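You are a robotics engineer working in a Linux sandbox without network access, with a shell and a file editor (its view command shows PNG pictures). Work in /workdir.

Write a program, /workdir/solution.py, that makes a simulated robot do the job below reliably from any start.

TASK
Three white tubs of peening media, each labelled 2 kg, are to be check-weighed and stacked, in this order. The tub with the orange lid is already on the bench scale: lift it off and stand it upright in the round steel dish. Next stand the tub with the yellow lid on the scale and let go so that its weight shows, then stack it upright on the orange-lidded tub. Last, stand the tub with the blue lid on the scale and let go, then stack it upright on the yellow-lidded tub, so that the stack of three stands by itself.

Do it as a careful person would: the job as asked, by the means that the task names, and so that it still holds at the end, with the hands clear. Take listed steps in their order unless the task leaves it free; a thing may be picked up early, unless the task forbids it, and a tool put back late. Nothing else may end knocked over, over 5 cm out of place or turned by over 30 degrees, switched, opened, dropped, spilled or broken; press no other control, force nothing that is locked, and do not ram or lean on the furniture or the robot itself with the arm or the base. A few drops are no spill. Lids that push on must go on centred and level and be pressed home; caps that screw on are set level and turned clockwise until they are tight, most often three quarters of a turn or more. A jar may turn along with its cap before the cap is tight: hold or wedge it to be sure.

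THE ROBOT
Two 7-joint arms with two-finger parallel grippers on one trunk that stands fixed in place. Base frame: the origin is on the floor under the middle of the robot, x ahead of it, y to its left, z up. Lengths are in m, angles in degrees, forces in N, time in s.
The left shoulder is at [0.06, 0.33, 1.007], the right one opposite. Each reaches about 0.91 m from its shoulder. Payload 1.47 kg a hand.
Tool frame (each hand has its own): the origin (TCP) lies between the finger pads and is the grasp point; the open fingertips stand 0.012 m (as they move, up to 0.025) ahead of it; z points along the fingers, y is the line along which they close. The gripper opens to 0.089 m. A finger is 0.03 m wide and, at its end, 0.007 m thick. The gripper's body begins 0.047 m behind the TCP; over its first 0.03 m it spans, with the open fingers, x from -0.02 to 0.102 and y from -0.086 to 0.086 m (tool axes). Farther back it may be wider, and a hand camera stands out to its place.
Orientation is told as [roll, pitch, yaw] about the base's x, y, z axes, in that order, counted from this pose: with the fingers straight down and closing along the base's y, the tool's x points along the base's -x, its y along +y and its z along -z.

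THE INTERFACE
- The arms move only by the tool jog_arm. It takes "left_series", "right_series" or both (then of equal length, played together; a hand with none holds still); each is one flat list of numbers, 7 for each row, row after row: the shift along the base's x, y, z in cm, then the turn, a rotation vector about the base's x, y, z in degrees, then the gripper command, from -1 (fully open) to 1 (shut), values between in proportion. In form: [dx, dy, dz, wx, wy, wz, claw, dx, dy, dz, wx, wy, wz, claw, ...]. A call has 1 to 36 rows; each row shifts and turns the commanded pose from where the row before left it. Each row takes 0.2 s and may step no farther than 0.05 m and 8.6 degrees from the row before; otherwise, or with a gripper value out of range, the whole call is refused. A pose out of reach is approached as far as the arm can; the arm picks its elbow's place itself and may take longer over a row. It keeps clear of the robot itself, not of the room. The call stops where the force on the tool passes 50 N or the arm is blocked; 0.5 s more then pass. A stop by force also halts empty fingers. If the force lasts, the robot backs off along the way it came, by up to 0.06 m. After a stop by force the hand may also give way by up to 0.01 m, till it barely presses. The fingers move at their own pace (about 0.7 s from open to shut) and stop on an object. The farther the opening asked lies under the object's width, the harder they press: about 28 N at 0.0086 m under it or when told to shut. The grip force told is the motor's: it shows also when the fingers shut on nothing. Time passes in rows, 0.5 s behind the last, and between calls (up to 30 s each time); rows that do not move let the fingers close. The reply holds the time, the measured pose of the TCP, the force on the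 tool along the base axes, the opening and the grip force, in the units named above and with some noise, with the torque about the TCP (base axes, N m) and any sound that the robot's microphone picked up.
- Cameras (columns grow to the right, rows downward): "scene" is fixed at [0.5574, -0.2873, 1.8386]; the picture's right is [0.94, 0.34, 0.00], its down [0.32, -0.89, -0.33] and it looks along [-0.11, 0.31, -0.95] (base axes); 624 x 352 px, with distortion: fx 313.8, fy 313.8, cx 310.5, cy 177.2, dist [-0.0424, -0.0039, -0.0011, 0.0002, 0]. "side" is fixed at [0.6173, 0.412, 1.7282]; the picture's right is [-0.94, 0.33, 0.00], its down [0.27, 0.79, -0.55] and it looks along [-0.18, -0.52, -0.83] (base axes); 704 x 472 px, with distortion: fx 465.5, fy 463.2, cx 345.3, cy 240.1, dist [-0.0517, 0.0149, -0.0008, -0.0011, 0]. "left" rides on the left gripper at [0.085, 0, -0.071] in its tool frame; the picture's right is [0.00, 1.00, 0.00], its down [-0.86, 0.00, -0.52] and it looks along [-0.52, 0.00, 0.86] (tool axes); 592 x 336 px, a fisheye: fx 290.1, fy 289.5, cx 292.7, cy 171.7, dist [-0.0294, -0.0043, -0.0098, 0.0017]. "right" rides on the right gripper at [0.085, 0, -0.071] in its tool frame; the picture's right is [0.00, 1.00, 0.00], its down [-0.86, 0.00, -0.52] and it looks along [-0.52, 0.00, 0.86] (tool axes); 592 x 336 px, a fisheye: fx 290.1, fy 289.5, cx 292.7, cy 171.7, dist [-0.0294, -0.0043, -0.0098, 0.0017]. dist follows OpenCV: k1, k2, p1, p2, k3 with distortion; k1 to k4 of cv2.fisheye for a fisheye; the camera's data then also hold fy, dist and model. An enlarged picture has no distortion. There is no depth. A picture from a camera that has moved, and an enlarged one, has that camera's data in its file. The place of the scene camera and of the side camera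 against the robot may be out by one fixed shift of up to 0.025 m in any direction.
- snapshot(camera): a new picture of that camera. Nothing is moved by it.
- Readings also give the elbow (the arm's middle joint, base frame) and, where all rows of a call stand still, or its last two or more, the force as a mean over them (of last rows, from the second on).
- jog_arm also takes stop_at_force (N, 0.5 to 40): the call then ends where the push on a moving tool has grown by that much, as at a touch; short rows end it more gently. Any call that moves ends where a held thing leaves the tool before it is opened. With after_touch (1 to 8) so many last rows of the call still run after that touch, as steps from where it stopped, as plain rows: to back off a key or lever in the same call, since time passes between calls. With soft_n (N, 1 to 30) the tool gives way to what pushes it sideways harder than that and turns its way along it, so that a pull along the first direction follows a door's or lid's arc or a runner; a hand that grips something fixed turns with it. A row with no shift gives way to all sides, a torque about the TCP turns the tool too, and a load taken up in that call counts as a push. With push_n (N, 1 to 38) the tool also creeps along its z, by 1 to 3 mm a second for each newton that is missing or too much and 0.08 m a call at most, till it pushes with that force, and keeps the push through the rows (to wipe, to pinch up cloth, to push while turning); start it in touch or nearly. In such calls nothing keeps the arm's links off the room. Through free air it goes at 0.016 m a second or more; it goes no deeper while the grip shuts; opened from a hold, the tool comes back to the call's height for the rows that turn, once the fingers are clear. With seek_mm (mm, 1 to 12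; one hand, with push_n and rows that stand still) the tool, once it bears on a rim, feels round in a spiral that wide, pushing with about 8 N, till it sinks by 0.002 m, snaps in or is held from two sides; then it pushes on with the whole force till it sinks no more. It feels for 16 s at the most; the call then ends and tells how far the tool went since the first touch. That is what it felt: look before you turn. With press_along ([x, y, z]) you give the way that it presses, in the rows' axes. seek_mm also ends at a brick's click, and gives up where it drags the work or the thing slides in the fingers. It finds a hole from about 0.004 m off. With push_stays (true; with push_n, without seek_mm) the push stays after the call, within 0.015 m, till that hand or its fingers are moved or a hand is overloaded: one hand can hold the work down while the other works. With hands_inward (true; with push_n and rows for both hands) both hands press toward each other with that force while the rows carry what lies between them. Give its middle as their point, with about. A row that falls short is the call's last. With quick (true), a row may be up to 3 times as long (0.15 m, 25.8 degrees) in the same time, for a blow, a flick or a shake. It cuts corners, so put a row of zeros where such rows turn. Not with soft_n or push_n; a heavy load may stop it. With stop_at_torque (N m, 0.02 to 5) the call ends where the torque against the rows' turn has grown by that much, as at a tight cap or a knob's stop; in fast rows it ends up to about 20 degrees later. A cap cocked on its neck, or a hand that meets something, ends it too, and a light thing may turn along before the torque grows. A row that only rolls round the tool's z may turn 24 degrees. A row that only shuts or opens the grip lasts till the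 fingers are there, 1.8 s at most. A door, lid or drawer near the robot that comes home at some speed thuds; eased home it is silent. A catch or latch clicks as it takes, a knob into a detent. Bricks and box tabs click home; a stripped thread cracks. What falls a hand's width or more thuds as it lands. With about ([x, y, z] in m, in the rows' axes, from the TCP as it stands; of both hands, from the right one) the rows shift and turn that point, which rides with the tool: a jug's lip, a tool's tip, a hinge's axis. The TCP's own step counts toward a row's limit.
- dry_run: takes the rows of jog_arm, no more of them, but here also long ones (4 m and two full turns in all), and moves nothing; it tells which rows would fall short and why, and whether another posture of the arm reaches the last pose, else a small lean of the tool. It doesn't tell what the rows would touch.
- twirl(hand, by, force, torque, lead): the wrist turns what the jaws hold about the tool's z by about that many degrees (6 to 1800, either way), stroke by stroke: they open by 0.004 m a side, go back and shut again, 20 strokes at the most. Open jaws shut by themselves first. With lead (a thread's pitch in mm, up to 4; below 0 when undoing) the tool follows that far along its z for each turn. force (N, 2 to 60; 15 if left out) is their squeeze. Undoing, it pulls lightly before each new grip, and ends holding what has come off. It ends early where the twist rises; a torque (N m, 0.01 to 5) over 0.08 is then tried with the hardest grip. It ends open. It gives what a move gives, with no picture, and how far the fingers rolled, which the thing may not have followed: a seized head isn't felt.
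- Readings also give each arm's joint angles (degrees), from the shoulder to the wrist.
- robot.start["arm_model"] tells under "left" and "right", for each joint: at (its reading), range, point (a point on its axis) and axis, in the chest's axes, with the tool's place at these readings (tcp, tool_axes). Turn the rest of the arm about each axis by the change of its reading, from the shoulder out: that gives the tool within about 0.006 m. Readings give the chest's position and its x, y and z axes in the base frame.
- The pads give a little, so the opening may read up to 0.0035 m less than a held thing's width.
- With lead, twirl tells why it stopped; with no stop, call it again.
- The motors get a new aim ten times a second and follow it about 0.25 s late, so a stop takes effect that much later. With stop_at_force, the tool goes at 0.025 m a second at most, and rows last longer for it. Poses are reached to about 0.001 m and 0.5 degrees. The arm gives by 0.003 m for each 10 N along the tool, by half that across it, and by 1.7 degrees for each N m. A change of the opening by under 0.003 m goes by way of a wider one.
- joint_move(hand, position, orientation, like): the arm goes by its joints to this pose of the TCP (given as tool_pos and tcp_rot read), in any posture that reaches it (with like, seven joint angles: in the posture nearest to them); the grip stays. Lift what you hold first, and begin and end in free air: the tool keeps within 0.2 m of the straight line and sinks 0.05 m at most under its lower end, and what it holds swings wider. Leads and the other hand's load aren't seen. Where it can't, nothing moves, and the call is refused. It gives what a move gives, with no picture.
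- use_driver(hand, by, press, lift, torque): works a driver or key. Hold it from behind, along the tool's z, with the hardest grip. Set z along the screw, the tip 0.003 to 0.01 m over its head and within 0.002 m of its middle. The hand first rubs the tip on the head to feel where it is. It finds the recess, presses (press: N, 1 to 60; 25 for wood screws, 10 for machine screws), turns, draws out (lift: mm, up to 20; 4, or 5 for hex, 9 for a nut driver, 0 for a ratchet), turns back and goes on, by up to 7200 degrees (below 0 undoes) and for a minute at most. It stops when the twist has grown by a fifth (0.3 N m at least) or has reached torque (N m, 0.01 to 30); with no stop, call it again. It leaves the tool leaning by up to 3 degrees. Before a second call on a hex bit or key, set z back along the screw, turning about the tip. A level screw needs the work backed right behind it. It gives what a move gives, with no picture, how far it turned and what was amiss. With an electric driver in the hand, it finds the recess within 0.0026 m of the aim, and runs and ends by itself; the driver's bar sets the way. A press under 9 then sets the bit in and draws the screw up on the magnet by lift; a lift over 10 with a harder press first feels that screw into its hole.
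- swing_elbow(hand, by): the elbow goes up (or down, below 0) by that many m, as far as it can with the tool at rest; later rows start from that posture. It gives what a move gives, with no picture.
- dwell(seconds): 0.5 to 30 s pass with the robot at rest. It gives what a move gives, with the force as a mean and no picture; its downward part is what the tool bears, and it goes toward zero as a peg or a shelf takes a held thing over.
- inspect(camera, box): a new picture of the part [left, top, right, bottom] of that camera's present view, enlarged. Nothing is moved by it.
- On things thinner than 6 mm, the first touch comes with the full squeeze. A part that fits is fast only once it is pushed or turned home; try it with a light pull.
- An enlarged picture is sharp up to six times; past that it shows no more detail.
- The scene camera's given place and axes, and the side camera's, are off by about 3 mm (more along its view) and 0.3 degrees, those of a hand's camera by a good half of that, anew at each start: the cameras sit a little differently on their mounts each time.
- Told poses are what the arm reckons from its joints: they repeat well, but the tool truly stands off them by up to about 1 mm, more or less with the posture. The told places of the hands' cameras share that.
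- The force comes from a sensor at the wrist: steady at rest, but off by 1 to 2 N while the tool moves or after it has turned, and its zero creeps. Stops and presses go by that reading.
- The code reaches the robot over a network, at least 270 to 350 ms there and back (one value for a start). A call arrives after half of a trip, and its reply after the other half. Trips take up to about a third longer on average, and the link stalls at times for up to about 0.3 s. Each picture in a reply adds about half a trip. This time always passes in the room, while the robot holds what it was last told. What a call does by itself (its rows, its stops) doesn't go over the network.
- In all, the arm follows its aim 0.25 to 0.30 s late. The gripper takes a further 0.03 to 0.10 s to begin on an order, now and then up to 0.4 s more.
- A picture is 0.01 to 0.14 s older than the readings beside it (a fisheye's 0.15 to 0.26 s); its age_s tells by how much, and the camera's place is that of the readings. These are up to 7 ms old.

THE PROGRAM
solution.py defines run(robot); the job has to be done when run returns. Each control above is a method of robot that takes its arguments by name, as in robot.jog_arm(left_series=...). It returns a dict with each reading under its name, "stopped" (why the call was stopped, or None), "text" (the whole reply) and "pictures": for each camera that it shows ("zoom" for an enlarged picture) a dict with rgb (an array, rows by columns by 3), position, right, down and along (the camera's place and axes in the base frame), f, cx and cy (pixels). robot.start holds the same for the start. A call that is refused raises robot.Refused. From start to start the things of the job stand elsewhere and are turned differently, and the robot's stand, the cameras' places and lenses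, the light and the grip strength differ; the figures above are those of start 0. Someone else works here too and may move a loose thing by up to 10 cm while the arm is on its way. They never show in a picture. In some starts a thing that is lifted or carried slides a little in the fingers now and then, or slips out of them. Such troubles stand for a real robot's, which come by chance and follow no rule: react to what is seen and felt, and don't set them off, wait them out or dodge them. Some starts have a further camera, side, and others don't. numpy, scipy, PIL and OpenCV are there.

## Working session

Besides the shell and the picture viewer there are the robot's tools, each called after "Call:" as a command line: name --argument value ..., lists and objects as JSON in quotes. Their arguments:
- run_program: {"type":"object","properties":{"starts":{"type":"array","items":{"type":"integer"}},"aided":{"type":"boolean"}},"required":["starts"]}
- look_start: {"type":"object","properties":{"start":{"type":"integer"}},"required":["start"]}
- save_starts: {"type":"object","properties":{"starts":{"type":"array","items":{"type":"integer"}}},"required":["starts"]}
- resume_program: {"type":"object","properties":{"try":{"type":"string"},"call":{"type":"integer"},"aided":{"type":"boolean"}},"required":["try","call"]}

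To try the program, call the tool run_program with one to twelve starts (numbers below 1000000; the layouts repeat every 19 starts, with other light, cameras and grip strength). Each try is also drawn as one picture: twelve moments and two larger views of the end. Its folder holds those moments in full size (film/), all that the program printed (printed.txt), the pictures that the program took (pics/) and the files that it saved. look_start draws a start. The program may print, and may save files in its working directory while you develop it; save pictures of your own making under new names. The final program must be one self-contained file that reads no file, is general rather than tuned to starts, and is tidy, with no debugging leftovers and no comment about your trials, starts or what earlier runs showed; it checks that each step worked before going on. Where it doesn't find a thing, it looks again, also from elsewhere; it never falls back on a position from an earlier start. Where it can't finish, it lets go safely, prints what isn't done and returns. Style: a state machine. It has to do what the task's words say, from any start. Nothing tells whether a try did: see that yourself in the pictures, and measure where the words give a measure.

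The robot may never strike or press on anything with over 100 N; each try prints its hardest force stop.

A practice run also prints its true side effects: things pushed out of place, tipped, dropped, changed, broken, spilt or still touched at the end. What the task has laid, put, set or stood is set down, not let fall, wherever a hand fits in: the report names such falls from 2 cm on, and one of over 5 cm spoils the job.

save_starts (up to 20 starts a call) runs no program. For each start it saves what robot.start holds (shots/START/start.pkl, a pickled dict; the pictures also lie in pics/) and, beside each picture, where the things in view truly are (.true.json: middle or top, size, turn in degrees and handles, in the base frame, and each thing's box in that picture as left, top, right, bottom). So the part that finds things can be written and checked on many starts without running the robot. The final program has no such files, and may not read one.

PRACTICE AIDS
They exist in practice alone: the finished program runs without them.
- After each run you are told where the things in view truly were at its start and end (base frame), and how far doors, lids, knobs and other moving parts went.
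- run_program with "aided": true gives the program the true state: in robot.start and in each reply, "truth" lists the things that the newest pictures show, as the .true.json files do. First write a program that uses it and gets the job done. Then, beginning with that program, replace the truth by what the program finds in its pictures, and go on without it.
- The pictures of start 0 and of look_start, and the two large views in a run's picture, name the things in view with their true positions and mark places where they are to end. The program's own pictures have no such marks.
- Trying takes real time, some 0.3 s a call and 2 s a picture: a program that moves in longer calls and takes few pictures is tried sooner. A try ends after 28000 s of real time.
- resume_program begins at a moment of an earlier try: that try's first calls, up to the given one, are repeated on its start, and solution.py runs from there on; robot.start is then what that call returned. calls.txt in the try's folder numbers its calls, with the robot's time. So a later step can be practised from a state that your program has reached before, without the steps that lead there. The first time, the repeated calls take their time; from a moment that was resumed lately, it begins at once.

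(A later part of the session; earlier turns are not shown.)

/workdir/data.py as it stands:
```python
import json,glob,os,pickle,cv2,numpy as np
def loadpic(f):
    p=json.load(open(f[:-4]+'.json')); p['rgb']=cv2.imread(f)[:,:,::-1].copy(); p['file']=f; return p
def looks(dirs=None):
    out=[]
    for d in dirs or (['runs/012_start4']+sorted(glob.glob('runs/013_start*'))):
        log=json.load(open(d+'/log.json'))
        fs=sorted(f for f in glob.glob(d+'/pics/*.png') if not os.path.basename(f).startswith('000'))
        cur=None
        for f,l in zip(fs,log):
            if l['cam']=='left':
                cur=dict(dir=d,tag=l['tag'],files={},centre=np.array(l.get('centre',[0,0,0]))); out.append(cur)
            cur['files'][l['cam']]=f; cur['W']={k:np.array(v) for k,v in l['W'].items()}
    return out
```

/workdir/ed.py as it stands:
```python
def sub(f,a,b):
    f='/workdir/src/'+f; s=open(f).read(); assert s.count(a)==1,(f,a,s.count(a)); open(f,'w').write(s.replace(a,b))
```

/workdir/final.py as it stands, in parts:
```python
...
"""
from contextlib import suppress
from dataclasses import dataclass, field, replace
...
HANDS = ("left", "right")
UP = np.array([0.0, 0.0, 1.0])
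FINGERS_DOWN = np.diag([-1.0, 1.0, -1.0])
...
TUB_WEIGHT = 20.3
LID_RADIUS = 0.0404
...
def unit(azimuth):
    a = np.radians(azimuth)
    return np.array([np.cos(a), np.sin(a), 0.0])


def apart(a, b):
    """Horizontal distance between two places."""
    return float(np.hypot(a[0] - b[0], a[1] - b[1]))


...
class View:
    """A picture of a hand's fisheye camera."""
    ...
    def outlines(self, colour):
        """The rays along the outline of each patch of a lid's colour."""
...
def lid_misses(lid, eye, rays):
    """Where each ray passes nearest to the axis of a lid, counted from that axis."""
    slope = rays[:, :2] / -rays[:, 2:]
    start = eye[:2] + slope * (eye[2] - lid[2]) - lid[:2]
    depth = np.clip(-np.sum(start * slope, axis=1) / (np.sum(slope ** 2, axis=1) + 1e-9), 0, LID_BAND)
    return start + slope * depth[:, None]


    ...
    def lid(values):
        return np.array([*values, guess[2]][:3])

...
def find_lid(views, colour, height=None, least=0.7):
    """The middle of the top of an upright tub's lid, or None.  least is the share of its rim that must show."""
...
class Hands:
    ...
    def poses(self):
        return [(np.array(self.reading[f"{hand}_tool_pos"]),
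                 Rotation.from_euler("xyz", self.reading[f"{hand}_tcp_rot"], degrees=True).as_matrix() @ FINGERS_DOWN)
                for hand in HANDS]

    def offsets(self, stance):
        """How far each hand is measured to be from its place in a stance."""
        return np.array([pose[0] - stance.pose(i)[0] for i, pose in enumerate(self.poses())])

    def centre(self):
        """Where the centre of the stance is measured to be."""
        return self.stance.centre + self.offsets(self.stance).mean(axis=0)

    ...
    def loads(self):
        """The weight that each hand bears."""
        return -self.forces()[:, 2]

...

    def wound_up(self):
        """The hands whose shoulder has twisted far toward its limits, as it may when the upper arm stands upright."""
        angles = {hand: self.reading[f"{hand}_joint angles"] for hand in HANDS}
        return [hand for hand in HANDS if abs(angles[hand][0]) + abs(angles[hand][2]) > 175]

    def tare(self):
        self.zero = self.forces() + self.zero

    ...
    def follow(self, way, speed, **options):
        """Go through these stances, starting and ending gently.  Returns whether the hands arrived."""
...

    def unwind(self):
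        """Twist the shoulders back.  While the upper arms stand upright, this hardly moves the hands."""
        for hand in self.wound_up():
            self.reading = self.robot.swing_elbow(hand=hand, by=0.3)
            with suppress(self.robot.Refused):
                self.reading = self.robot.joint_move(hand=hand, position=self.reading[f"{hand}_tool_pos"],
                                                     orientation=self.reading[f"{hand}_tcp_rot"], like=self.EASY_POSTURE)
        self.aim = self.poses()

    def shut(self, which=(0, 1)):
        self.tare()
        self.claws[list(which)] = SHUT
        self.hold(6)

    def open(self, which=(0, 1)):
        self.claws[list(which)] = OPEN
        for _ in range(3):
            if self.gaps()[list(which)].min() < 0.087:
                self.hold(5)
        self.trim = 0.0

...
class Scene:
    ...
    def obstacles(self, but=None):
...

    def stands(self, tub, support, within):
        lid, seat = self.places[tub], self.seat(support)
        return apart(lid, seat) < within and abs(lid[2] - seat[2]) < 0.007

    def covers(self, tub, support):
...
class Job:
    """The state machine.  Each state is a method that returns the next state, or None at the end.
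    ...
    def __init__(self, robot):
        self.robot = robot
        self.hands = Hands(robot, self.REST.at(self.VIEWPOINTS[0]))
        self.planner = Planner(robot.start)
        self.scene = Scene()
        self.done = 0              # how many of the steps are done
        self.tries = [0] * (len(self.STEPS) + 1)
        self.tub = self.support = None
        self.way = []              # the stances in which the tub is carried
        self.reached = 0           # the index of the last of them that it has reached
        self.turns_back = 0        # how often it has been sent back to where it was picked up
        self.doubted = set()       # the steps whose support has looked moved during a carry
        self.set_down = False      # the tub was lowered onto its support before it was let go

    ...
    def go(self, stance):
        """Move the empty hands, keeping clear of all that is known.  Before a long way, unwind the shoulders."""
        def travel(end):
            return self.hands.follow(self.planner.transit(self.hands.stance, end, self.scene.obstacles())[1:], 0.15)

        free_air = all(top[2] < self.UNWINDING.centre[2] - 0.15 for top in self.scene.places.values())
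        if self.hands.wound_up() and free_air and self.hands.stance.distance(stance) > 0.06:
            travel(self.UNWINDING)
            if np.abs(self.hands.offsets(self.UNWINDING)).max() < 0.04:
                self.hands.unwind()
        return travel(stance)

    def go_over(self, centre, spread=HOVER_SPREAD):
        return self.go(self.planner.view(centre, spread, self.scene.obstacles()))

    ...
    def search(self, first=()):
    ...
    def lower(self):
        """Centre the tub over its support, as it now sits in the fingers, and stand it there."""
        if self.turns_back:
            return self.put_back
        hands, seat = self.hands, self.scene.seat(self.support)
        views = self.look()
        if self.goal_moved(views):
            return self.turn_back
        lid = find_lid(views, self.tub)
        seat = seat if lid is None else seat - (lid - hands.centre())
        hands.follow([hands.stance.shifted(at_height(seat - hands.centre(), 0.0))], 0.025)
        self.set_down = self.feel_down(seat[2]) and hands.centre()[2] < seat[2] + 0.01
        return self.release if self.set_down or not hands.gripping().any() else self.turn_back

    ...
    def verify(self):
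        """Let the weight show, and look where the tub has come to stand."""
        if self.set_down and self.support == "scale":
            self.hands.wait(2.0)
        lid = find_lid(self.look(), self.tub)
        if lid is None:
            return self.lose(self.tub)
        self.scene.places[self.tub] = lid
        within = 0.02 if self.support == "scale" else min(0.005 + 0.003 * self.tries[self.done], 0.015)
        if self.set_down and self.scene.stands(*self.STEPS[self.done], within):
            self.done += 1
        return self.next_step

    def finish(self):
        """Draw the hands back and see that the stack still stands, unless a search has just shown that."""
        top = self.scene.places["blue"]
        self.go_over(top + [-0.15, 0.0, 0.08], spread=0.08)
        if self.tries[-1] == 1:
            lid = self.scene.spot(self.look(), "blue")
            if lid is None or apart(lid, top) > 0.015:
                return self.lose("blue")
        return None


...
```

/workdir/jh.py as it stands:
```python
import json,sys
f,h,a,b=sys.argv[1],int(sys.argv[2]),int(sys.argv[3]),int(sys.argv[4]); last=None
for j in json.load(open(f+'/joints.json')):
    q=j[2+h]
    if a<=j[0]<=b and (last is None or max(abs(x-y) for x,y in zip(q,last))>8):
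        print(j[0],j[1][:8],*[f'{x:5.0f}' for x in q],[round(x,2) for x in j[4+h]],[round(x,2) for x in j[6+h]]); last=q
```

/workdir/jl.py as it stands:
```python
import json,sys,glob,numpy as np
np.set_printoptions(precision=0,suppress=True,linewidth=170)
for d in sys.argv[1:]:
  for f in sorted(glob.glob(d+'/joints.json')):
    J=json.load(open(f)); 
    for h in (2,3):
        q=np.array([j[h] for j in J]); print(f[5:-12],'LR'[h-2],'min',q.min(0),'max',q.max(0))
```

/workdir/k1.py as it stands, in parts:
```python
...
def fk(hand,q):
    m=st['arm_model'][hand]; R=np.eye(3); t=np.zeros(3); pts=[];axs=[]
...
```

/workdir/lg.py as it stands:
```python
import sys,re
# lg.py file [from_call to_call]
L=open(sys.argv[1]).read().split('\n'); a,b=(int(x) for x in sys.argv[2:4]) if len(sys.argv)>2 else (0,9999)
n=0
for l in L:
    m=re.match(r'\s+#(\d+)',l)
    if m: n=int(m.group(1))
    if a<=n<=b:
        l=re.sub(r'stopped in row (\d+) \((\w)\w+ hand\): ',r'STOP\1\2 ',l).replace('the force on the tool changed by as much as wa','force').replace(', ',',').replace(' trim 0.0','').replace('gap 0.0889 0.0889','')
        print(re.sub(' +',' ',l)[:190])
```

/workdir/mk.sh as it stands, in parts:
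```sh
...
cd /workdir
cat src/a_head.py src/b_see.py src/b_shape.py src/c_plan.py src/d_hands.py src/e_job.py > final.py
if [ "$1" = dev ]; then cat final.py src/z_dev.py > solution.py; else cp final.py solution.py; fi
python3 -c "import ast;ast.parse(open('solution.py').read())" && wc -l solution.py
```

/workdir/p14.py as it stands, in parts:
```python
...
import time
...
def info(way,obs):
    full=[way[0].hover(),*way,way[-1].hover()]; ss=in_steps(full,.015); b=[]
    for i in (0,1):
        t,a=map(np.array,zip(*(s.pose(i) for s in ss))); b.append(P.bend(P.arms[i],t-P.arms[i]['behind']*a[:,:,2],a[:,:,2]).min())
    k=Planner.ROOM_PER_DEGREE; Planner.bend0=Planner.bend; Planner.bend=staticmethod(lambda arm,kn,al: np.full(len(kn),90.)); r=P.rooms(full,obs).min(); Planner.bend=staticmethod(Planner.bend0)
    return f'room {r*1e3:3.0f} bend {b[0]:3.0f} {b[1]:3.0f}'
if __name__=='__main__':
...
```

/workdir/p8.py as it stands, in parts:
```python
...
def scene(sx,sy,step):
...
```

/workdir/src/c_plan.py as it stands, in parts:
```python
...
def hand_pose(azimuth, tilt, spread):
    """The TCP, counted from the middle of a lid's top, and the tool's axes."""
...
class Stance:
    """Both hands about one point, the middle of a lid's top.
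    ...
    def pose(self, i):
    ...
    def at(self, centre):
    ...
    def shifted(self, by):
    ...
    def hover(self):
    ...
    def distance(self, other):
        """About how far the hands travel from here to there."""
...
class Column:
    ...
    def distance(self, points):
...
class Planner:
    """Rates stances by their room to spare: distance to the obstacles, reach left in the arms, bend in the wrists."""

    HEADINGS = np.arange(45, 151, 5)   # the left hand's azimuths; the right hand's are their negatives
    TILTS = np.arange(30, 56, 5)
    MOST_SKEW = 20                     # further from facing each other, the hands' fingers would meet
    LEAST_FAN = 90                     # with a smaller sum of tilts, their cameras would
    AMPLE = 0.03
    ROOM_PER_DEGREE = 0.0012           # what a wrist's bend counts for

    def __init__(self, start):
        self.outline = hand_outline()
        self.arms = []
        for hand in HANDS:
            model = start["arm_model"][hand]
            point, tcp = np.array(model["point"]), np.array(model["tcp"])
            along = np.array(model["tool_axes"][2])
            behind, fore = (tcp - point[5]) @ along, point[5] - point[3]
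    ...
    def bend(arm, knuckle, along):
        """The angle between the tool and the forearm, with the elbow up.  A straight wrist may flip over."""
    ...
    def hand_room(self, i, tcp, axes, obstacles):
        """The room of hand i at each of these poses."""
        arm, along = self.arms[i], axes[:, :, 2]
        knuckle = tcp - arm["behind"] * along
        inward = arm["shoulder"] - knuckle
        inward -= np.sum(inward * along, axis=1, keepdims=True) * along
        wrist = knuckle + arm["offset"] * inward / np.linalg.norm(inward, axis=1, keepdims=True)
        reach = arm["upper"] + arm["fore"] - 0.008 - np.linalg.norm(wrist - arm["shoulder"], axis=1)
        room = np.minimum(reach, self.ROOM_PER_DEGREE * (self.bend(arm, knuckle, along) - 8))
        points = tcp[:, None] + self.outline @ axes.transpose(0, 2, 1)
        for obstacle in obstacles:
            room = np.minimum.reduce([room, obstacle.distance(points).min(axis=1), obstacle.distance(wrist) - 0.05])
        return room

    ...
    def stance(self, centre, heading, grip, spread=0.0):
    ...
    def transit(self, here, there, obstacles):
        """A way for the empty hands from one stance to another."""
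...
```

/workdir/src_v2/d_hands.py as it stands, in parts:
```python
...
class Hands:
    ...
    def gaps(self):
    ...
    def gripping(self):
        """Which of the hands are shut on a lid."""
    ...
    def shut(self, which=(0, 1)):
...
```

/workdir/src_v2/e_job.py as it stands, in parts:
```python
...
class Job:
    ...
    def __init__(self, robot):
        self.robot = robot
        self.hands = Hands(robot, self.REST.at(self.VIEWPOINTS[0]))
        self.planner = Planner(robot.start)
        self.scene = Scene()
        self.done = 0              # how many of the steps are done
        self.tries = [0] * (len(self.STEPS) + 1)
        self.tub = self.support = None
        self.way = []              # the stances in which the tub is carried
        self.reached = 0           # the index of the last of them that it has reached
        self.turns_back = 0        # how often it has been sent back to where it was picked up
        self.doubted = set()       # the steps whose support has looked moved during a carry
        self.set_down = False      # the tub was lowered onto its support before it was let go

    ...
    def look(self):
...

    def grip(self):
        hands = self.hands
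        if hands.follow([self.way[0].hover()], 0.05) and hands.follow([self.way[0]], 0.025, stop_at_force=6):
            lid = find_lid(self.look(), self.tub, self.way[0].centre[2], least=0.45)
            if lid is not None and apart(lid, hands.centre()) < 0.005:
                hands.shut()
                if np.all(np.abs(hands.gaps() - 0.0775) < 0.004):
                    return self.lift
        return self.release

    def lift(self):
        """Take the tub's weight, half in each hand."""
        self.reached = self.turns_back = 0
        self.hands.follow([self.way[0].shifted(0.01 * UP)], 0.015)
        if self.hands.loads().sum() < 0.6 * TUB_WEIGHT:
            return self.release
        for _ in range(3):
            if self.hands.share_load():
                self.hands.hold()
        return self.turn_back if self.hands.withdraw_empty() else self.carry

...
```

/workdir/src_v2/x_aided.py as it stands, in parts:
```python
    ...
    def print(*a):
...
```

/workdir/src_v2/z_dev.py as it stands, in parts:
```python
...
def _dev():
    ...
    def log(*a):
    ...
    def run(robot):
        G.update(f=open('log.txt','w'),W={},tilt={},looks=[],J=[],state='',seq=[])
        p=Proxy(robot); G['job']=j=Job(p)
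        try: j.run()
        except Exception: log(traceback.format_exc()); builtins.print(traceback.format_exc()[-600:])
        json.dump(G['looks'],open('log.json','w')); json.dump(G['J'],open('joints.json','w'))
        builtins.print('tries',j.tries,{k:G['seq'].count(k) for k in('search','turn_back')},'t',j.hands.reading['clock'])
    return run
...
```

```bash
cd /workdir && cat p12.py | head -30; cat > k3.py <<'E'
exec(open('final.py').read())
import json,glob,sys
np.set_printoptions(precision=1,suppress=True,linewidth=170)
def load(f):
    p=json.load(open(f[:-4]+'.json')); p['rgb']=cv2.imread(f)[...,::-1]; return View(p)
def looks(d):
    L=json.load(open(d+'/log.json')); fs=sorted(f for f in glob.glob(d+'/pics/*.png') if not f.split('/')[-1].startswith('000'))
    assert len(fs)==len(L),(d,len(fs),len(L))
    for k in range(0,len(L),2): yield L[k],fs[k:k+2]
def tilt_fit(views,colour,lid):
    sights=[(v.position,r) for v in views for r in v.outlines(colour) if np.linalg.norm(lid_misses(lid,v.position,r),axis=1).mean()<1.3*LID_RADIUS]
    def res(x):
        R=Rotation.from_rotvec([x[3]*10,x[4]*10,0]).as_matrix()
        return np.concatenate([np.linalg.norm(lid_misses(np.zeros(3),(e-x[:3])@R,r@R),axis=1)-LID_RADIUS for e,r in sights])
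    x=np.array([*lid,0,0])
    for s in (.004,.001): o=least_squares(res,x,loss='cauchy',f_scale=s,x_scale=.01,max_nfev=30); x=o.x
    return x[:3],np.degrees(x[3:]*10),len(sights),np.median(np.abs(o.fun))
if __name__=='__main__':
  out=[]
  for d in sys.argv[1:]:
    for l,fs in looks(d):
        st,c=l['tag'].split()
        if st not in('verify','approach') : continue
        V=[load(f) for f in fs]; lid=find_lid(V,c)
        if lid is None or apart(lid,l['centre'])>.03: continue
        p,t,n,r=tilt_fit(V,c,lid); W=np.array(l['W'][c]); out.append([np.hypot(*t),*((lid-W)*1e3),*((p-W)*1e3)])
        if np.hypot(*t)>4: print(d[5:],l['n'],l['tag'],'tilt',t,n,'upright err',(lid-W)*1e3,'free err',(p-W)*1e3,round(r*1e3,2))
  o=np.array(out); print(len(o),np.percentile(o[:,0],[50,90,99]),o[o[:,0]<5,1:].std(0),o[o[:,0]<5,1:].mean(0))
E
python3 k3.py runs/028_start3[2-8] runs/028_start4[1-3] runs/027*
```

```text
exec(open('final.py').read())
from data import *
import sys
np.set_printoptions(precision=2,suppress=True,linewidth=150)
good=[]
for d in sorted(glob.glob('runs/01[45]_start*'))[int(sys.argv[1])::2]:
    for l in looks([d]):
        t=l['tag'].split(); W=l['W']
        for c in ('left','right'):
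            v=View(loadpic(l['files'][c]))
            for k in LID_HUES:
              for h in (.984,):
                for rays in v.outlines(k):
                    aim=rays.mean(0); aim/=np.linalg.norm(aim)
                    lid=fit_lid(v.position+aim*(h-v.position[2])/aim[2],v.position,rays,False)
                    if not np.all((lid>WORKSPACE[0])&(lid<WORKSPACE[1])): continue
                    s=lid_support(lid,v,rays,k)
                    if s>.45:
                        if apart(lid,W[k])>.04: print('false',l['files'][c][5:],t[0],k,round(s,2),lid,'cam dist',round(apart(lid,v.position),2),'true',W[k])
                        elif t[0]=='search': good.append((k,round(s,2),round(apart(lid,v.position),2)))
print(sorted(good,key=lambda g:g[1])[:25],len(good))
028_start32 9 approach orange tilt [-3.8 -1.5] 2 upright err [-0.4  1.  -0.9] free err [0.1 1.1 0.8] 0.33
028_start32 12 approach orange tilt [-3.8 -1.7] 2 upright err [-0.3  0.8 -0.7] free err [0.1 1.1 0.6] 0.39
028_start32 39 approach yellow tilt [-6.4 -0.3] 2 upright err [ 0.1  0.6 -0.5] free err [ 0.1  1.5 -0.2] 0.27
028_start32 42 approach yellow tilt [-6.1  2.5] 2 upright err [ 0.   0.7 -0.9] free err [ 0.5  1.8 -0.2] 0.33
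028_start32 67 verify yellow tilt [-3.2 -3.6] 2 upright err [ 0.1  0.2 -0.7] free err [-0.5  0.5 -0.9] 0.27
028_start32 76 approach yellow tilt [-3.7  2.2] 2 upright err [ 0.3  0.8 -0.5] free err [0.7 1.1 0.3] 0.35
028_start32 96 verify yellow tilt [-3.9  2.4] 2 upright err [ 0.3  0.9 -1.2] free err [ 0.7  1.4 -0.4] 0.35
028_start32 138 approach blue tilt [-3.4 -2.4] 2 upright err [-0.   0.9 -1.5] free err [ 0.   1.3 -0.2] 0.35
028_start33 15 approach orange tilt [ 4.1 -1.1] 2 upright err [-0.4 -1.4  2. ] free err [-0.2 -2.7  3.6] 0.87
028_start33 18 approach orange tilt [ 4.4 10.7] 2 upright err [-0.4 -1.4  1.6] free err [ 2.6 -2.9  3.8] 0.83
028_start33 37 verify orange tilt [  6.3 -15.4] 2 upright err [-0.3 -0.9  2.2] free err [-4.  -2.   7.2] 1.18
028_start33 102 approach yellow tilt [-4.8 -2.3] 2 upright err [ 0.3 -1.3  2.3] free err [-1.3  1.1  4.8] 0.73
028_start33 105 approach yellow tilt [-4.2 -0.5] 2 upright err [ 0.2 -1.2  2.3] free err [-1.1  1.2  4.6] 0.62
028_start33 162 approach blue tilt [4.8 2.6] 2 upright err [ 0.6 -0.7  0.5] free err [ 1.2 -2.2  2.5] 0.66
028_start33 165 approach blue tilt [4.7 3.6] 2 upright err [ 0.9 -0.6  0.6] free err [ 1.7 -2.1  2.3] 0.47
028_start33 179 verify blue tilt [15.9 -5.2] 2 upright err [  1.1 -13.  -14.3] free err [ -0.3 -15.5 -12. ] 0.43
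028_start33 185 approach blue tilt [15.9 -3.7] 2 upright err [  0.7 -13.2 -13.8] free err [ -0.5 -15.6 -12.4] 0.33
028_start33 208 verify blue tilt [5.1 3.2] 2 upright err [ 0.5 -0.   0.8] free err [ 1.2 -1.5  2.3] 0.46
028_start33 237 verify blue tilt [ 4.  -6.4] 2 upright err [ 2.5 -3.3 -0.5] free err [-0.5 -1.9  3.9] 1.48
028_start34 9 approach orange tilt [ 7.2 -3.9] 2 upright err [-1.3 -0.4 -1.3] free err [-1.9 -1.6 -1.4] 0.47
028_start34 12 approach orange tilt [ 7.2 -4.2] 2 upright err [-1.3 -0.2 -1.4] free err [-2.1 -1.3 -1.5] 0.37
028_start34 32 verify orange tilt [ 5.5 -2.8] 2 upright err [-1.6 -0.7 -1.1] free err [-2.1 -1.4 -1.6] 0.37
028_start34 38 approach yellow tilt [ 4.9 -0.2] 2 upright err [-1.  -1.6 -1.1] free err [-1.2 -1.5  0.9] 0.38
028_start34 41 approach yellow tilt [ 5.2 -4.6] 2 upright err [-1.4 -1.3 -1.3] free err [-2.2 -1.3  0.7] 0.36
028_start34 63 verify yellow tilt [2.4 3.4] 2 upright err [ 0.2 -1.5 -1. ] free err [ 0.4 -1.   0.8] 0.37
028_start34 69 approach yellow tilt [ 6.1 -3.3] 2 upright err [-1.3 -0.9 -0.9] free err [-1.7 -1.6 -0. ] 0.43
028_start34 90 verify yellow tilt [ 5.4 -1.5] 2 upright err [-0.9 -1.1 -1.6] free err [-1.1 -1.5 -0.6] 0.5
028_start35 15 approach orange tilt [-4.2  6.1] 2 upright err [-0.5 -1.7 -0.3] free err [ 0.9 -0.6 -1.1] 0.45
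028_start35 18 approach orange tilt [-4.4  5.3] 2 upright err [-0.3 -1.4 -0.5] free err [ 1.  -0.5 -0.6] 0.37
028_start35 41 verify orange tilt [-5.3  4.5] 2 upright err [-0.2 -1.5 -0.1] free err [ 1.  -0.3 -0.4] 0.41
028_start35 47 approach yellow tilt [ 2.4 -6.1] 2 upright err [-0.2 -1.7  0.1] free err [-1.8 -2.8 -1.2] 0.53
028_start35 50 approach yellow tilt [ 0.6 -6.9] 2 upright err [-0.4 -1.8 -0.3] free err [-2.4 -2.4 -1.3] 0.47
028_start35 64 verify yellow tilt [ 3.3 -9.2] 2 upright err [-0.4 -1.4 -0.1] free err [-2.6 -2.6 -1.3] 0.37
028_start35 73 approach yellow tilt [-6.8  3.4] 2 upright err [-0.1 -1.3  0.1] free err [ 0.8  0.3 -1.1] 0.51
028_start35 99 approach yellow tilt [ 2.3 -7.2] 2 upright err [ 0.  -1.8 -0.1] free err [-2.  -3.1 -1.3] 0.45
028_start35 122 verify yellow tilt [-11.8   0.3] 2 upright err [ 0.8 -2.  -0. ] free err [0.9 0.7 0. ] 0.54
028_start35 125 approach yellow tilt [ 3.6 -3.4] 2 upright err [ 0.7 -2.  -0.1] free err [-0.1 -3.4 -1.2] 0.45
028_start35 151 approach yellow tilt [ 4.1 -5.1] 2 upright err [ 0.3 -1.3 -0.1] free err [-1.  -3.  -1.5] 0.47
028_start35 177 approach blue tilt [-8.3  3.9] 2 upright err [ 0.5 -1.4 -1.2] free err [ 1.2  0.2 -1. ] 0.51
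028_start35 180 approach blue tilt [-8.3  4.1] 2 upright err [ 0.5 -1.5 -1.4] free err [ 1.4  0.2 -1.6] 0.5
028_start35 203 verify blue tilt [-5.2  0.2] 2 upright err [ 1.  -1.7 -1.1] free err [ 1.4 -0.6 -1. ] 0.46
028_start35 209 approach blue tilt [-5.6 -1.8] 2 upright err [ 1.  -1.3 -1.4] free err [ 0.7  0.1 -0.7] 0.57
028_start36 67 verify yellow tilt [-3.2 -2.6] 2 upright err [ 1.4 -0.  -0. ] free err [0.7 0.7 0.6] 0.35
028_start37 9 approach orange tilt [2.2 3.6] 2 upright err [ 0.5 -1.3  1.4] free err [ 1.3 -1.8  1.6] 0.36
028_start37 12 approach orange tilt [2.2 4.7] 2 upright err [ 0.6 -1.4  1.3] free err [ 1.6 -1.8  1.6] 0.39
028_start37 32 verify orange tilt [ 14.8 -10.2] 2 upright err [ -2.1 -14.5 -15.3] free err [ -4.1 -17.  -14.9] 0.46
028_start37 38 approach yellow tilt [ 2.5 -5.6] 2 upright err [ 1.1 -1.2  1.8] free err [-0.3 -1.8  2. ] 0.4
028_start37 41 approach yellow tilt [ 0.  -8.4] 2 upright err [ 0.7 -1.2  1.6] free err [-1.5 -1.   2.2] 0.49
028_start37 66 verify yellow tilt [ 7.2 -2.5] 2 upright err [ 1.6 -0.3  1.8] free err [ 0.8 -2.2  1.9] 0.41
028_start38 12 approach orange tilt [2.7 3.1] 2 upright err [-0.2  0.3 -1.3] free err [ 0.3 -0.4 -0.3] 0.44
028_start41 38 approach yellow tilt [-3.6 -2.4] 2 upright err [-0.9 -2.6  2. ] free err [-1.7 -1.7  3.6] 0.53
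028_start41 41 approach yellow tilt [-4.5 -4.6] 2 upright err [-1.4 -2.6  1.7] free err [-2.8 -1.2  2.5] 0.68
028_start42 15 approach orange tilt [0.6 5.1] 2 upright err [0.5 0.9 0.4] free err [1.8 0.2 1.1] 0.54
028_start42 18 approach orange tilt [-1.   8.6] 2 upright err [0.4 1.  0.6] free err [2.5 0.6 2.2] 0.5
028_start42 39 verify orange tilt [-2.4  8.2] 2 upright err [0.8 0.9 0.7] free err [2.7 1.1 2.2] 0.64
028_start42 45 approach yellow tilt [-5.9  0.6] 2 upright err [0.3 0.5 0.3] free err [-0.4  2.1  1.6] 0.79
028_start42 48 approach yellow tilt [-5.4 -1.7] 2 upright err [0.4 0.4 0.1] free err [-0.3  1.8  1.1] 0.89
028_start42 73 verify yellow tilt [-2.9 -5.9] 2 upright err [-0.9  0.3  0.3] free err [-2.9  1.1  1.7] 0.77
028_start42 79 approach yellow tilt [-4.4  0.5] 2 upright err [-0.5  0.6  0.4] free err [-1.3  1.4  1.4] 0.84
028_start42 100 verify yellow tilt [-2.9 -2.8] 2 upright err [-0.1  0.9 -0. ] free err [-1.1  1.5  0.5] 0.76
028_start42 180 approach blue tilt [-4.9 -4.8] 2 upright err [-1.   1.  -0.6] free err [-3.   2.7  2.6] 1.01
028_start42 202 verify blue tilt [ 5.1 -2.6] 2 upright err [ 1.6 -1.3 -1.2] free err [ 0.5 -1.8  1.4] 1.0
028_start43 32 verify orange tilt [-3.   2.8] 2 upright err [ 0.4 -1.8  2.1] free err [ 1.1 -1.1  2. ] 0.23
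028_start43 66 verify yellow tilt [6.5 0.3] 2 upright err [ 0.3 -0.8  2.1] free err [ 0.5 -2.8  1.2] 0.41
027_start22 9 approach orange tilt [ 2.  10.6] 2 upright err [0.6 1.9 2.6] free err [3.2 0.3 4.3] 0.66
027_start22 12 approach orange tilt [-13.9   3. ] 2 upright err [-2.   1.5  2.5] free err [0.2 4.7 5.4] 0.63
027_start22 32 approach orange tilt [-10.   2.] 2 upright err [-2.1  2.2  2.4] free err [-1.4  4.1  3.1] 0.85
027_start22 43 verify orange tilt [-17.1   0. ] 2 upright err [-2.7  2.1  2.5] free err [-1.8  5.6  6. ] 0.68
027_start22 52 approach orange tilt [-5.  13.2] 2 upright err [-0.4  2.3  2.9] free err [3.5 2.3 5.9] 0.67
027_start22 73 verify orange tilt [-7.2 11.5] 2 upright err [-1.   2.2  2.8] free err [2.6 2.8 5.9] 0.82
027_start22 79 approach yellow tilt [-11.6   9.6] 2 upright err [-1.2  2.4  2.5] free err [1.1 4.7 3.3] 0.88
027_start22 82 approach yellow tilt [ -0.2 -13.4] 2 upright err [-0.5  2.2  2.1] free err [-4.6  1.9  2.6] 0.78
027_start22 108 verify yellow tilt [  2.4 -11.9] 2 upright err [-1.6  2.3  2.1] free err [-5.   1.3  2.6] 0.72
027_start22 114 approach yellow tilt [-1.8 14.1] 2 upright err [-0.   2.1  2.3] free err [3.2 2.2 3. ] 0.93
027_start22 136 verify yellow tilt [-0.8 14.7] 2 upright err [-0.1  2.3  2.3] free err [3.1 2.2 2.3] 0.77
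027_start22 176 approach blue tilt [-5.7  1.4] 2 upright err [-1.5  2.1  1.6] free err [-0.1  3.6  3.3] 0.8
027_start24 9 approach orange tilt [3.3 6.9] 2 upright err [-0.9 -1.8  0.2] free err [ 1.4 -2.2 -0.5] 0.65
027_start24 12 approach orange tilt [3.1 7.6] 2 upright err [-0.9 -1.8  0. ] free err [ 1.6 -2.3 -0.5] 0.55
027_start24 32 verify orange tilt [1.  7.5] 2 upright err [-0.1 -2.   0.1] free err [ 2.1 -1.8 -0.2] 0.6
027_start24 38 approach yellow tilt [ 6.4 -9.4] 2 upright err [ 0.1 -1.9  0.3] free err [-2.7 -2.8  1.8] 0.51
027_start24 41 approach yellow tilt [  5.6 -11.8] 2 upright err [-0.7 -2.3  0.1] free err [-4.  -2.8  2. ] 0.54
027_start24 72 approach yellow tilt [  3.1 -10.1] 2 upright err [-0.5 -2.4  0.4] free err [-3.1 -2.8  0.6] 0.6
027_start24 93 verify yellow tilt [ 4.8 -7.7] 2 upright err [-0.5 -2.4 -0.1] free err [-2.6 -3.2  0.4] 0.52
027_start24 154 verify blue tilt [ 4.4 -7.1] 2 upright err [ 1.4 -2.  -3. ] free err [-1.3 -2.4 -0.7] 1.12
027_start26 9 approach orange tilt [5.5 2.8] 2 upright err [ 1.7 -0.9 -0.2] free err [ 2.1 -1.8  0. ] 0.53
027_start26 12 approach orange tilt [2.2 5.1] 2 upright err [ 1.6 -0.9 -0.5] free err [ 2.6 -0.9 -0.5] 0.54
027_start26 35 verify orange tilt [2.3 3.8] 2 upright err [ 1.3 -1.1  0. ] free err [ 2.3 -0.7 -1.1] 0.29
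027_start26 41 approach yellow tilt [8.2 0.8] 2 upright err [ 1.6 -1.5  0. ] free err [ 1.4 -3.   1. ] 0.35
027_start26 44 approach yellow tilt [ 9.3 -4. ] 2 upright err [ 0.7 -2.2 -0.4] free err [ 0.2 -4.   0.5] 0.41
027_start26 66 verify yellow tilt [8.7 0.8] 2 upright err [ 2.4 -1.  -0.1] free err [ 2.  -2.6  1.7] 0.41
027_start26 72 approach yellow tilt [ 7.6 -1.2] 2 upright err [ 2.1 -0.9  0. ] free err [ 1.6 -2.3  0.3] 0.36
027_start26 94 verify yellow tilt [9.2 0.8] 2 upright err [ 1.5 -1.3 -0.3] free err [ 1.5 -3.1 -0.2] 0.38
027_start26 100 approach blue tilt [ 3.8 -1.4] 2 upright err [ 2.4 -1.  -1. ] free err [ 1.2 -1.3  0.7] 0.55
027_start31 85 verify yellow tilt [-4.  -1.4] 2 upright err [-0.7 -0.4  0.9] free err [-0.9  0.2  0.8] 0.29
027_start31 91 approach yellow tilt [-4.7  2.2] 2 upright err [0.  0.2 0.9] free err [0.3 0.8 0.9] 0.27
027_start31 114 verify yellow tilt [-4.4  2. ] 2 upright err [ 0.1 -0.7  0.8] free err [0.3 0.  1. ] 0.38
195 [ 3.8 10.2 16.7] [0.9 1.1 1.6 0.9 1.3 1.7] [ 0.1 -0.7  0.   0.1 -0.6  1. ]
```

```bash
cd /workdir && python3 - <<'E'
from ed import sub
sub('c_plan.py','''        room = np.minimum(reach, self.ROOM_PER_DEGREE * (self.bend(arm, knuckle, along) - 8))
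''','''        room = np.minimum(reach, np.interp(self.bend(arm, knuckle, along), (12, 38), (0.002, self.AMPLE)))
''')
sub('c_plan.py','''    ROOM_PER_DEGREE = 0.0012           # what a wrist's bend counts for
''','')
s=open('src/d_hands.py').read()
a=s.index('    def wound_up'); b=s.index('    def tare')
s=s[:a]+'''    def hang(self):
        """The place over which the tub's middle hangs: toward the hand that bears more."""
        left, right = self.loads()
        return self.centre() + 0.014 * (left - right) / TUB_WEIGHT * self.line()

    def line(self):
        """The level direction from the right hand to the left one."""
        return unit(self.stance.azimuth.mean() + 90)

    def wound_up(self, hand):
        """Whether this arm's shoulder has twisted far toward its limits, or its wrist has flipped over."""
        angles = self.reading[f"{hand}_joint angles"]
        return abs(angles[0]) + abs(angles[2]) > 175 or angles[5] < 0

'''+s[b:]
a=s.index('    def unwind'); b=s.index('    def shut')
s=s[:a]+'''    def unwind(self, stance):
        """Take the arms into this stance by their joints, in an easy posture."""
        for hand in sorted(HANDS, key=self.wound_up):
            position, axes = stance.pose(HANDS.index(hand))
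            orientation = Rotation.from_matrix(axes @ FINGERS_DOWN).as_euler("xyz", degrees=True)
            with suppress(self.robot.Refused):
                self.reading = self.robot.joint_move(hand=hand, position=position.tolist(),
                                                     orientation=orientation.tolist(), like=self.EASY_POSTURE)
        self.stance = stance
        self.stance, self.aim = stance.at(self.centre()), self.poses()

'''+s[b:]
open('src/d_hands.py','w').write(s)
s=open('src/e_job.py').read()
a=s.index('        """Move the empty hands, keeping'); b=s.index('    def go_over')
s=s[:a]+'''        """Move the empty hands, keeping clear of all that is known.  Before a long way, unwind the arms in free air."""
        hands = self.hands

        def travel(end):
            return hands.follow(self.planner.transit(hands.stance, end, self.scene.obstacles())[1:], 0.15)

        def may_unwind(at):
            return any(map(hands.wound_up, HANDS)) and all(top[2] < at[2] - 0.09 for top in self.scene.places.values())

        if hands.stance.distance(stance) > 0.06 and may_unwind(self.UNWINDING.centre):
            travel(self.UNWINDING)
            if may_unwind(hands.centre()):
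                hands.unwind(self.UNWINDING)
        return travel(stance)

'''+s[b:]
open('src/e_job.py','w').write(s)
sub('e_job.py','''        seat = seat if lid is None else seat - (lid - hands.centre())
''','''        lid = hands.centre() if lid is None else lid
        lean = (hands.hang() - lid) @ hands.line()
        foot = lid + lean * min(abs(lean) / 0.004, 2) * hands.line()
        seat = seat - (foot - hands.centre())
''')
sub('e_job.py','''"""Centre the tub over its support, as it now sits in the fingers, and stand it there."""''','''"""Centre the tub's foot over its support, as it now hangs in the fingers, and stand it there."""''')
sub('e_job.py','''        return apart(lid, seat) < within and abs(lid[2] - seat[2]) < 0.007
''','''        return apart(lid, seat) < within and abs(lid[2] - seat[2]) < within / 2
''')
sub('e_job.py','''    def stands(self, tub, support, within):
''','''    def stands(self, tub, support, within):
        """Whether a tub is centred on a support, and upright: a lean would raise its lid."""
''')
sub('e_job.py','''        within = 0.02 if self.support == "scale" else min(0.005 + 0.003 * self.tries[self.done], 0.015)
        if self.set_down and self.scene.stands(*self.STEPS[self.done], within):
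            self.done += 1
''','''        if self.set_down and self.support == self.STEPS[self.done][1]:
            within = 0.02 if self.support == "scale" else min(0.008 + 0.003 * self.misses[self.done], 0.014)
            if self.scene.stands(self.tub, self.support, within):
                self.done += 1
            else:
                self.misses[self.done] += 1
''')
sub('e_job.py','''        self.tries = [0] * (len(self.STEPS) + 1)
''','''        self.tries = Counter()     # how often each has been begun
        self.misses = Counter()    # how often its tub has been set down badly
''')
sub('e_job.py','if self.tries[-1] == 1:','if self.tries[self.done] == 1:')
sub('a_head.py','from contextlib','from collections import Counter\nfrom contextlib')
sub('z_dev.py',"'tries',j.tries,","'tries',[j.tries[k] for k in range(6)],dict(j.misses),")
E
cat > src/y_res.py <<'E'


def _res():
    NAMES={'coarse steel shot tub':'orange','fine steel shot tub':'yellow','ceramic bead tub':'blue','steel parts dish':'dish','bench scale':'scale'}
    def begin(s):
        h=s.hands; P=h.poses(); z=np.array([p[1][:,2] for p in P])
        az=np.degrees(np.arctan2(-z[:,1],-z[:,0])); t=np.degrees(np.arccos(-z[:,2]))
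        h.stance=min((Stance(np.zeros(3),az,t,sp) for sp in np.arange(0,.1,.005)),key=lambda st:np.ptp(h.offsets(st),axis=0).max())
        h.stance=h.stance.at(h.centre())
        for t in s.robot.start['truth']:
            if t['name'] in NAMES: s.scene.places[NAMES[t['name']]]=np.array([*t['centre'][:2],t['foot_top_z'][1]])
        sc=s.scene; sc.bench=.85; sc.homes=dict(sc.places); sc.missing=[m for m in sc.missing if m not in sc.places]; s.done=DONE
        return s.search if sc.missing else s.next_step
    Job.begin=begin
_res()
E
sed -i 's/k=Planner.ROOM_PER_DEGREE; //' p14.py; ./mk.sh dev; python3 p14.py | awk '{print}' | grep -v " o d \| y o " ; (cat final.py; echo DONE=2; cat src/y_res.py src/z_dev.py) > solution.py
```

```text
1148 solution.py
0.53 -0.07 y s room   9 bend  34  36 [  65. -120.] [110. -75.] [55. 35.] 10 1.4
0.53 -0.07 b s room  20 bend  32  96 [120. -60.] [120. -60.] [35. 55.] 5 0.4
0.53 -0.07 b y room  20 bend  32  88 [120. -65.] [100. -85.] [35. 55.] 9 1.0
0.53 -0.12 y s room   9 bend  35  34 [  65. -120.] [105. -80.] [55. 35.] 10 1.5
0.53 -0.12 b s room  20 bend  32  99 [120. -60.] [120. -60.] [35. 55.] 5 0.5
0.53 -0.12 b y room  30 bend  25  91 [150. -45.] [110. -85.] [40. 50.] 9 1.0
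0.58 -0.07 y s room   9 bend  37  40 [  70. -120.] [110. -80.] [55. 35.] 10 1.6
0.58 -0.07 b s room  20 bend  36  98 [120. -65.] [120. -65.] [35. 55.] 5 0.3
0.58 -0.07 b y room  20 bend  36  84 [120. -70.] [100. -90.] [35. 55.] 9 0.7
0.58 -0.12 y s room   9 bend  32  39 [  65. -120.] [110. -75.] [55. 35.] 10 1.4
0.58 -0.12 b s room  20 bend  37 104 [110. -70.] [120. -60.] [35. 55.] 5 0.6
0.58 -0.12 b y room  23 bend  31  88 [135. -60.] [105. -90.] [35. 55.] 9 0.8
0.63 -0.07 y s room   9 bend  40  43 [  80. -120.] [110. -90.] [55. 35.] 10 1.4
0.63 -0.07 b s room  20 bend  42 103 [115. -75.] [120. -70.] [35. 55.] 5 0.3
0.63 -0.07 b y room  12 bend  22  77 [130. -70.] [ 100. -100.] [45. 55.] 9 0.7
0.63 -0.12 y s room   9 bend  35  44 [  75. -120.] [110. -85.] [55. 35.] 10 1.4
0.63 -0.12 b s room  16 bend  29  98 [120. -80.] [130. -70.] [40. 50.] 5 0.3
0.63 -0.12 b y room   9 bend  29  84 [130. -70.] [105. -95.] [40. 55.] 10 0.7
```

Call:
resume_program --try "runs/028_start39" --call 67 --aided true

```text
start 39: the program ran to its end; ended at 425 s after 122 calls; force stops 0; side effects: none; picture: runs/029_start39/film.png
truly, at the start (base frame, m): coarse steel shot tub middle [0.58, -0.12, 0.928], turned -90.0 degrees; steel parts dish middle [0.6, 0.06, 0.871], turned -90.0 degrees; fine steel shot tub middle [0.6, 0.2, 0.91], turned -90.0 degrees; bench scale middle [0.58, -0.12, 0.859], turned -90.0 degrees; ceramic bead tub middle [0.59, -0.28, 0.91], turned -90.0 degrees; bench scale tare button middle [0.494, -0.175, 0.869], slid to -0.0 (shut 0.0, open 0.002)
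truly, at the end (base frame, m): coarse steel shot tub middle [0.598, 0.059, 0.924], turned -81.0 degrees; steel parts dish middle [0.6, 0.06, 0.871], turned -90.0 degrees; fine steel shot tub middle [0.597, 0.058, 1.044], turned -21.0 degrees; bench scale middle [0.58, -0.12, 0.859], turned -90.0 degrees; ceramic bead tub middle [0.597, 0.057, 1.164], turned -111.0 degrees; bench scale tare button middle [0.494, -0.175, 0.869], slid to -0.0 (shut 0.0, open 0.002)
truly, parts that move: bench scale tare button slides from 0 (shut) to 2 (open) mm: -0 at the start, -0 to -0 on the way, -0 at the end; start button slides from 0 (shut) to 4 (open) mm: -0 at the start, -0 to -0 on the way, -0 at the end; stop button slides from 0 (shut) to 4 (open) mm: -0 at the start, -0 to -0 on the way, -0 at the end
Done: the tubs are weighed and stand stacked in the dish.
tries [0, 0, 1, 1, 3, 1] {} {'search': 0, 'turn_back': 0} t 424.0
```

```bash
cd /workdir && python3 jh.py runs/029_start39 0 0 14; head -12 runs/029_start39/calls.txt | tr '\n' ';'; sed -n 66,76p runs/029_start39/calls.txt | tr '\n' ';'; python3 lg.py runs/029_start39/log.txt 0 6; python3 sm.py runs/029_start39; python3 jl.py runs/029_start39
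```

```text
1 check_go    -6    74   142    72    86   -94  -176 [0.52, 0.03, 1.18] [0.33, 0.33, 1.13]
3 check_go    20    -1   -13    80    42    86   -70 [0.53, 0.11, 1.29] [0.11, 0.33, 1.3]
4 check_go    14    28   -15    62    51   101   -99 [0.61, 0.11, 1.15] [0.24, 0.3, 1.24]
7 approach    28    38    -7    64    50    81   -98 [0.6, -0.08, 1.03] [0.26, 0.23, 1.2]
1 4.2 s jog_arm;2 6.8 s jog_arm;3 7.1 s snapshot;4 7.7 s snapshot;5 14.7 s jog_arm;6 15.0 s snapshot;7 15.6 s snapshot;8 20.5 s jog_arm;9 20.9 s snapshot;10 21.4 s snapshot;11 24.2 s jog_arm;12 24.6 s snapshot;66 147.3 s snapshot;67 147.8 s snapshot;68 153.2 s jog_arm;69 155.3 s joint_move;70 161.6 s joint_move;71 166.2 s jog_arm;72 166.5 s snapshot;73 167.1 s snapshot;74 171.8 s jog_arm;75 172.2 s snapshot;76 172.7 s snapshot;begin None None done 0
 sees orange [597,59,984] err [0,0,0]
 sees dish [600,60,892] err [0,0,0]
 sees yellow [580,-135,988] err [0,0,0]
 sees scale [580,-120,868] err [0,0,0]
 sees blue [590,-280,970] err [0,0,0]
next_step None None done 2
check_goal yellow orange done 2
 #1 t=153.2 tcp[546,-53,1191] F[[-0.1,0.0,-0.3],[0.0,0.5,-0.1]] ['left hand out of reach,approached as far as the arm can: row 13 (row 13: joint 6,7 at its end (1 is at the shoulder); short 
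 #2 t=155.3 tcp[527,-40,1235] F[[-0.5,-0.3,-0.2],[-0.7,0.1,0.0]] 
 #3 t=161.6 tcp[530,0,1286] F[[0.0,-0.5,0.4],[-0.1,-0.1,0.0]] 
 #4 t=166.2 tcp[594,60,1145] F[[-0.4,-1.7,-0.1],[-0.1,-0.0,0.1]] 
 sees orange [599,60,984] err [2,1,0]
 sees dish [602,61,892] err [2,1,0]
approach yellow orange done 2
runs/029_start39/log.txt
  y>o gap 74/78>74/78 load 14.2 lat 3 tilt 1
  b>s gap 74/78>74/77 load 14.9 lat 5 tilt 0
  b>y gap 72/78>72/78 load 0.0 lat 6 tilt 0
  b>y gap 73/78>73/78 load 0.0 lat 5 tilt 0
  b>y gap 75/78>73/78 load 12.7 lat 6 tilt 1
029_start39 L min [  -6.  -16.  -32.   62.    1.  -94. -176.] max [ 44.  74. 142. 110.  86. 101.  -5.]
029_start39 R min [  -5.   -7.  -61.   60.   42.   44. -138.] max [ 49.  43.  -7. 127.  61. 118. -65.]
```

```bash
cd /workdir && cat > k4.py <<'E'
exec(open('k1.py').read().split("if __name__")[0])
import re
rows=[]
for d in sorted(glob.glob('runs/02[789]_start*')):
    J={j[0]:j for j in json.load(open(d+'/joints.json'))}; L=open(d+'/log.txt').read().split('\n')
    for k,l in enumerate(L):
        if l.startswith('grip') and k+3<len(L):
            m=re.search(r'#(\d+) .*F(\[\[.*?\]\]) gap (\S+) (\S+) trim (\S+) true (\[.*?\]) tilt 0',L[k+3])
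            if not m: continue
            j=J[int(m.group(1))]; true=np.array(eval(m.group(6)))/1e3; cs=[]
            for h,hand in enumerate(HANDS):
                ax=fk(hand,j[2+h])[1]; z=ax[:,2]; az=np.degrees(np.arctan2(-z[1],-z[0])); t=np.degrees(np.arccos(-z[2]))
                cs.append((np.array(j[4+h])-hand_pose(az,t,0)[0],az,t))
            c=(cs[0][0]+cs[1][0])/2; u=unit(cs[0][1])-unit(cs[1][1]); u/=np.linalg.norm(u); v=np.cross(UP,u)
            gl,gr=float(m.group(3))*1e3,float(m.group(4))*1e3
            rows.append([gl-gr,(true-c)@u*1e3,(true-c)@v*1e3,cs[0][2]-cs[1][2],gl+gr,(true-c)[2]*1e3])
r=np.array(rows); print(len(r),r.mean(0),r.std(0))
for cols in ([0],[0,3]):
    A=np.column_stack([r[:,cols],np.ones(len(r))]); w=np.linalg.lstsq(A,r[:,1],rcond=None)[0]; print(cols,w,(A@w-r[:,1]).std())
print(r[np.argsort(r[:,0])][[0,1,2,3,4,-4,-3,-2,-1]].round(1))
E
python3 k4.py
```

```text
88 [  0.122   0.315  -0.017   0.888 152.947  -1.035] [ 2.037  1.468  0.419 14.101  0.853  1.363]
[0] [0.66  0.235] 0.5875967130654934
[0, 3] [ 0.68  -0.011  0.242] 0.568590639936851
[[ -5.3  -2.2  -0.8 -19.9 150.9   0.4]
 [ -5.3  -1.8  -0.7 -19.5 150.1   0.8]
 [ -4.   -3.1  -0.1 -20.3 153.6  -3.2]
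 [ -3.9  -3.4   0.2  10.5 152.7  -3.3]
 [ -3.7  -2.3   0.5  20.  152.5  -3.7]
 [  2.9   2.8  -0.1  10.2 152.3  -1.6]
 [  2.9   2.5   0.4   0.1 153.1   0.7]
 [  3.2   1.6  -0.4  10.  152.   -0.1]
 [  3.7   4.    0.2  10.1 151.7  -2.8]]
```

```bash
cd /workdir && python3 - <<'E'
from ed import sub
s=open('src/e_job.py').read()
a=s.index('    def grip(self):'); b=s.index('    def lift(self):')
s=s[:a]+'''    def grip(self):
        """Shut on the lid.  If the fingers feel that they are off its middle, shift and shut again."""
        hands = self.hands
        if not (hands.follow([self.way[0].hover()], 0.05) and hands.follow([self.way[0]], 0.025, stop_at_force=6)):
            return self.release
        lid = find_lid(self.look(), self.tub, self.way[0].centre[2], least=0.45)
        if lid is None or apart(lid, hands.centre()) > 0.005:
            return self.release
        hands.shut()
        off = hands.off_middle()
        if hands.gripping().all() and 0.0015 < np.linalg.norm(off) < 0.007:
            self.way[:2] = [stance.shifted(off) for stance in self.way[:2]]
            hands.open()
            hands.follow([self.way[0]], 0.025, stop_at_force=6)
            hands.shut()
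        self.seen_off = lid - hands.centre() - hands.off_middle()
        return self.lift if np.all(np.abs(hands.gaps() - 0.0765) < 0.005) else self.release

'''+s[b:]
open('src/e_job.py','w').write(s)
sub('e_job.py','''        lid = hands.centre() if lid is None else lid
        lean = (hands.hang() - lid) @ hands.line()
''','''        lid = hands.centre() if lid is None else lid
        lean = (hands.hang() - lid) @ hands.line() + self.seen_off
''')
sub('e_job.py','self.seen_off = lid - hands.centre() - hands.off_middle()','self.seen_off = (lid - hands.centre() - hands.off_middle()) @ hands.line()')
sub('e_job.py','''        self.reached = 0           # the index''','''        self.seen_off = 0.0        # how far to the left of where it is felt the cameras see its lid
        self.reached = 0           # the index''')
sub('e_job.py','# the index of the last of them that it has reached','# the index of the last stance that it has reached')
sub('d_hands.py','''    def hang(self):
''','''    def off_middle(self):
        """Where the lid's middle lies from the centre: toward the hand that holds it where it is wider."""
        left, right = self.gaps()
        return 0.66 * (left - right) * self.line()

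    def hang(self):
''')
E
./mk.sh dev
cat > fin.py <<'E'
import sys,glob,re,json,numpy as np
# one line per run: outcome, stack offsets, wrist and shoulder extremes, trouble counts
for d in sorted(x for a in sys.argv[1:] for x in glob.glob(a)):
    t=open(d+'/log.txt').read(); J=json.load(open(d+'/joints.json')); W=json.load(open(d+'/log.json'))[-1]['W']; W={k:np.array(v) for k,v in W.items()}
    q=np.array([[j[2],j[3]] for j in J]); off=[np.hypot(*(W[a]-W[b])[:2])*1e3 for a,b in(('orange','dish'),('yellow','orange'),('blue','yellow'))]
    print(d[5:],open(d+'/printed.txt').read()[:4],'off',*np.round(off).astype(int),'j6min',*q[:,:,5].min(0).round().astype(int),'j1max',*np.abs(q[:,:,0]).max(0).round().astype(int),'j7',int(np.abs(q[:,:,6]).max()),'jm',open(d+'/calls.txt').read().count('joint_move')//2,'lost',t.count('left the tool'),'short',t.count('out of reach'),'F',t.count('the force on the tool'),'room',t.count('make_room'),'back',t.count('turn_back'),'moved',t.count('!!'))
E
```

```text
1162 solution.py
```

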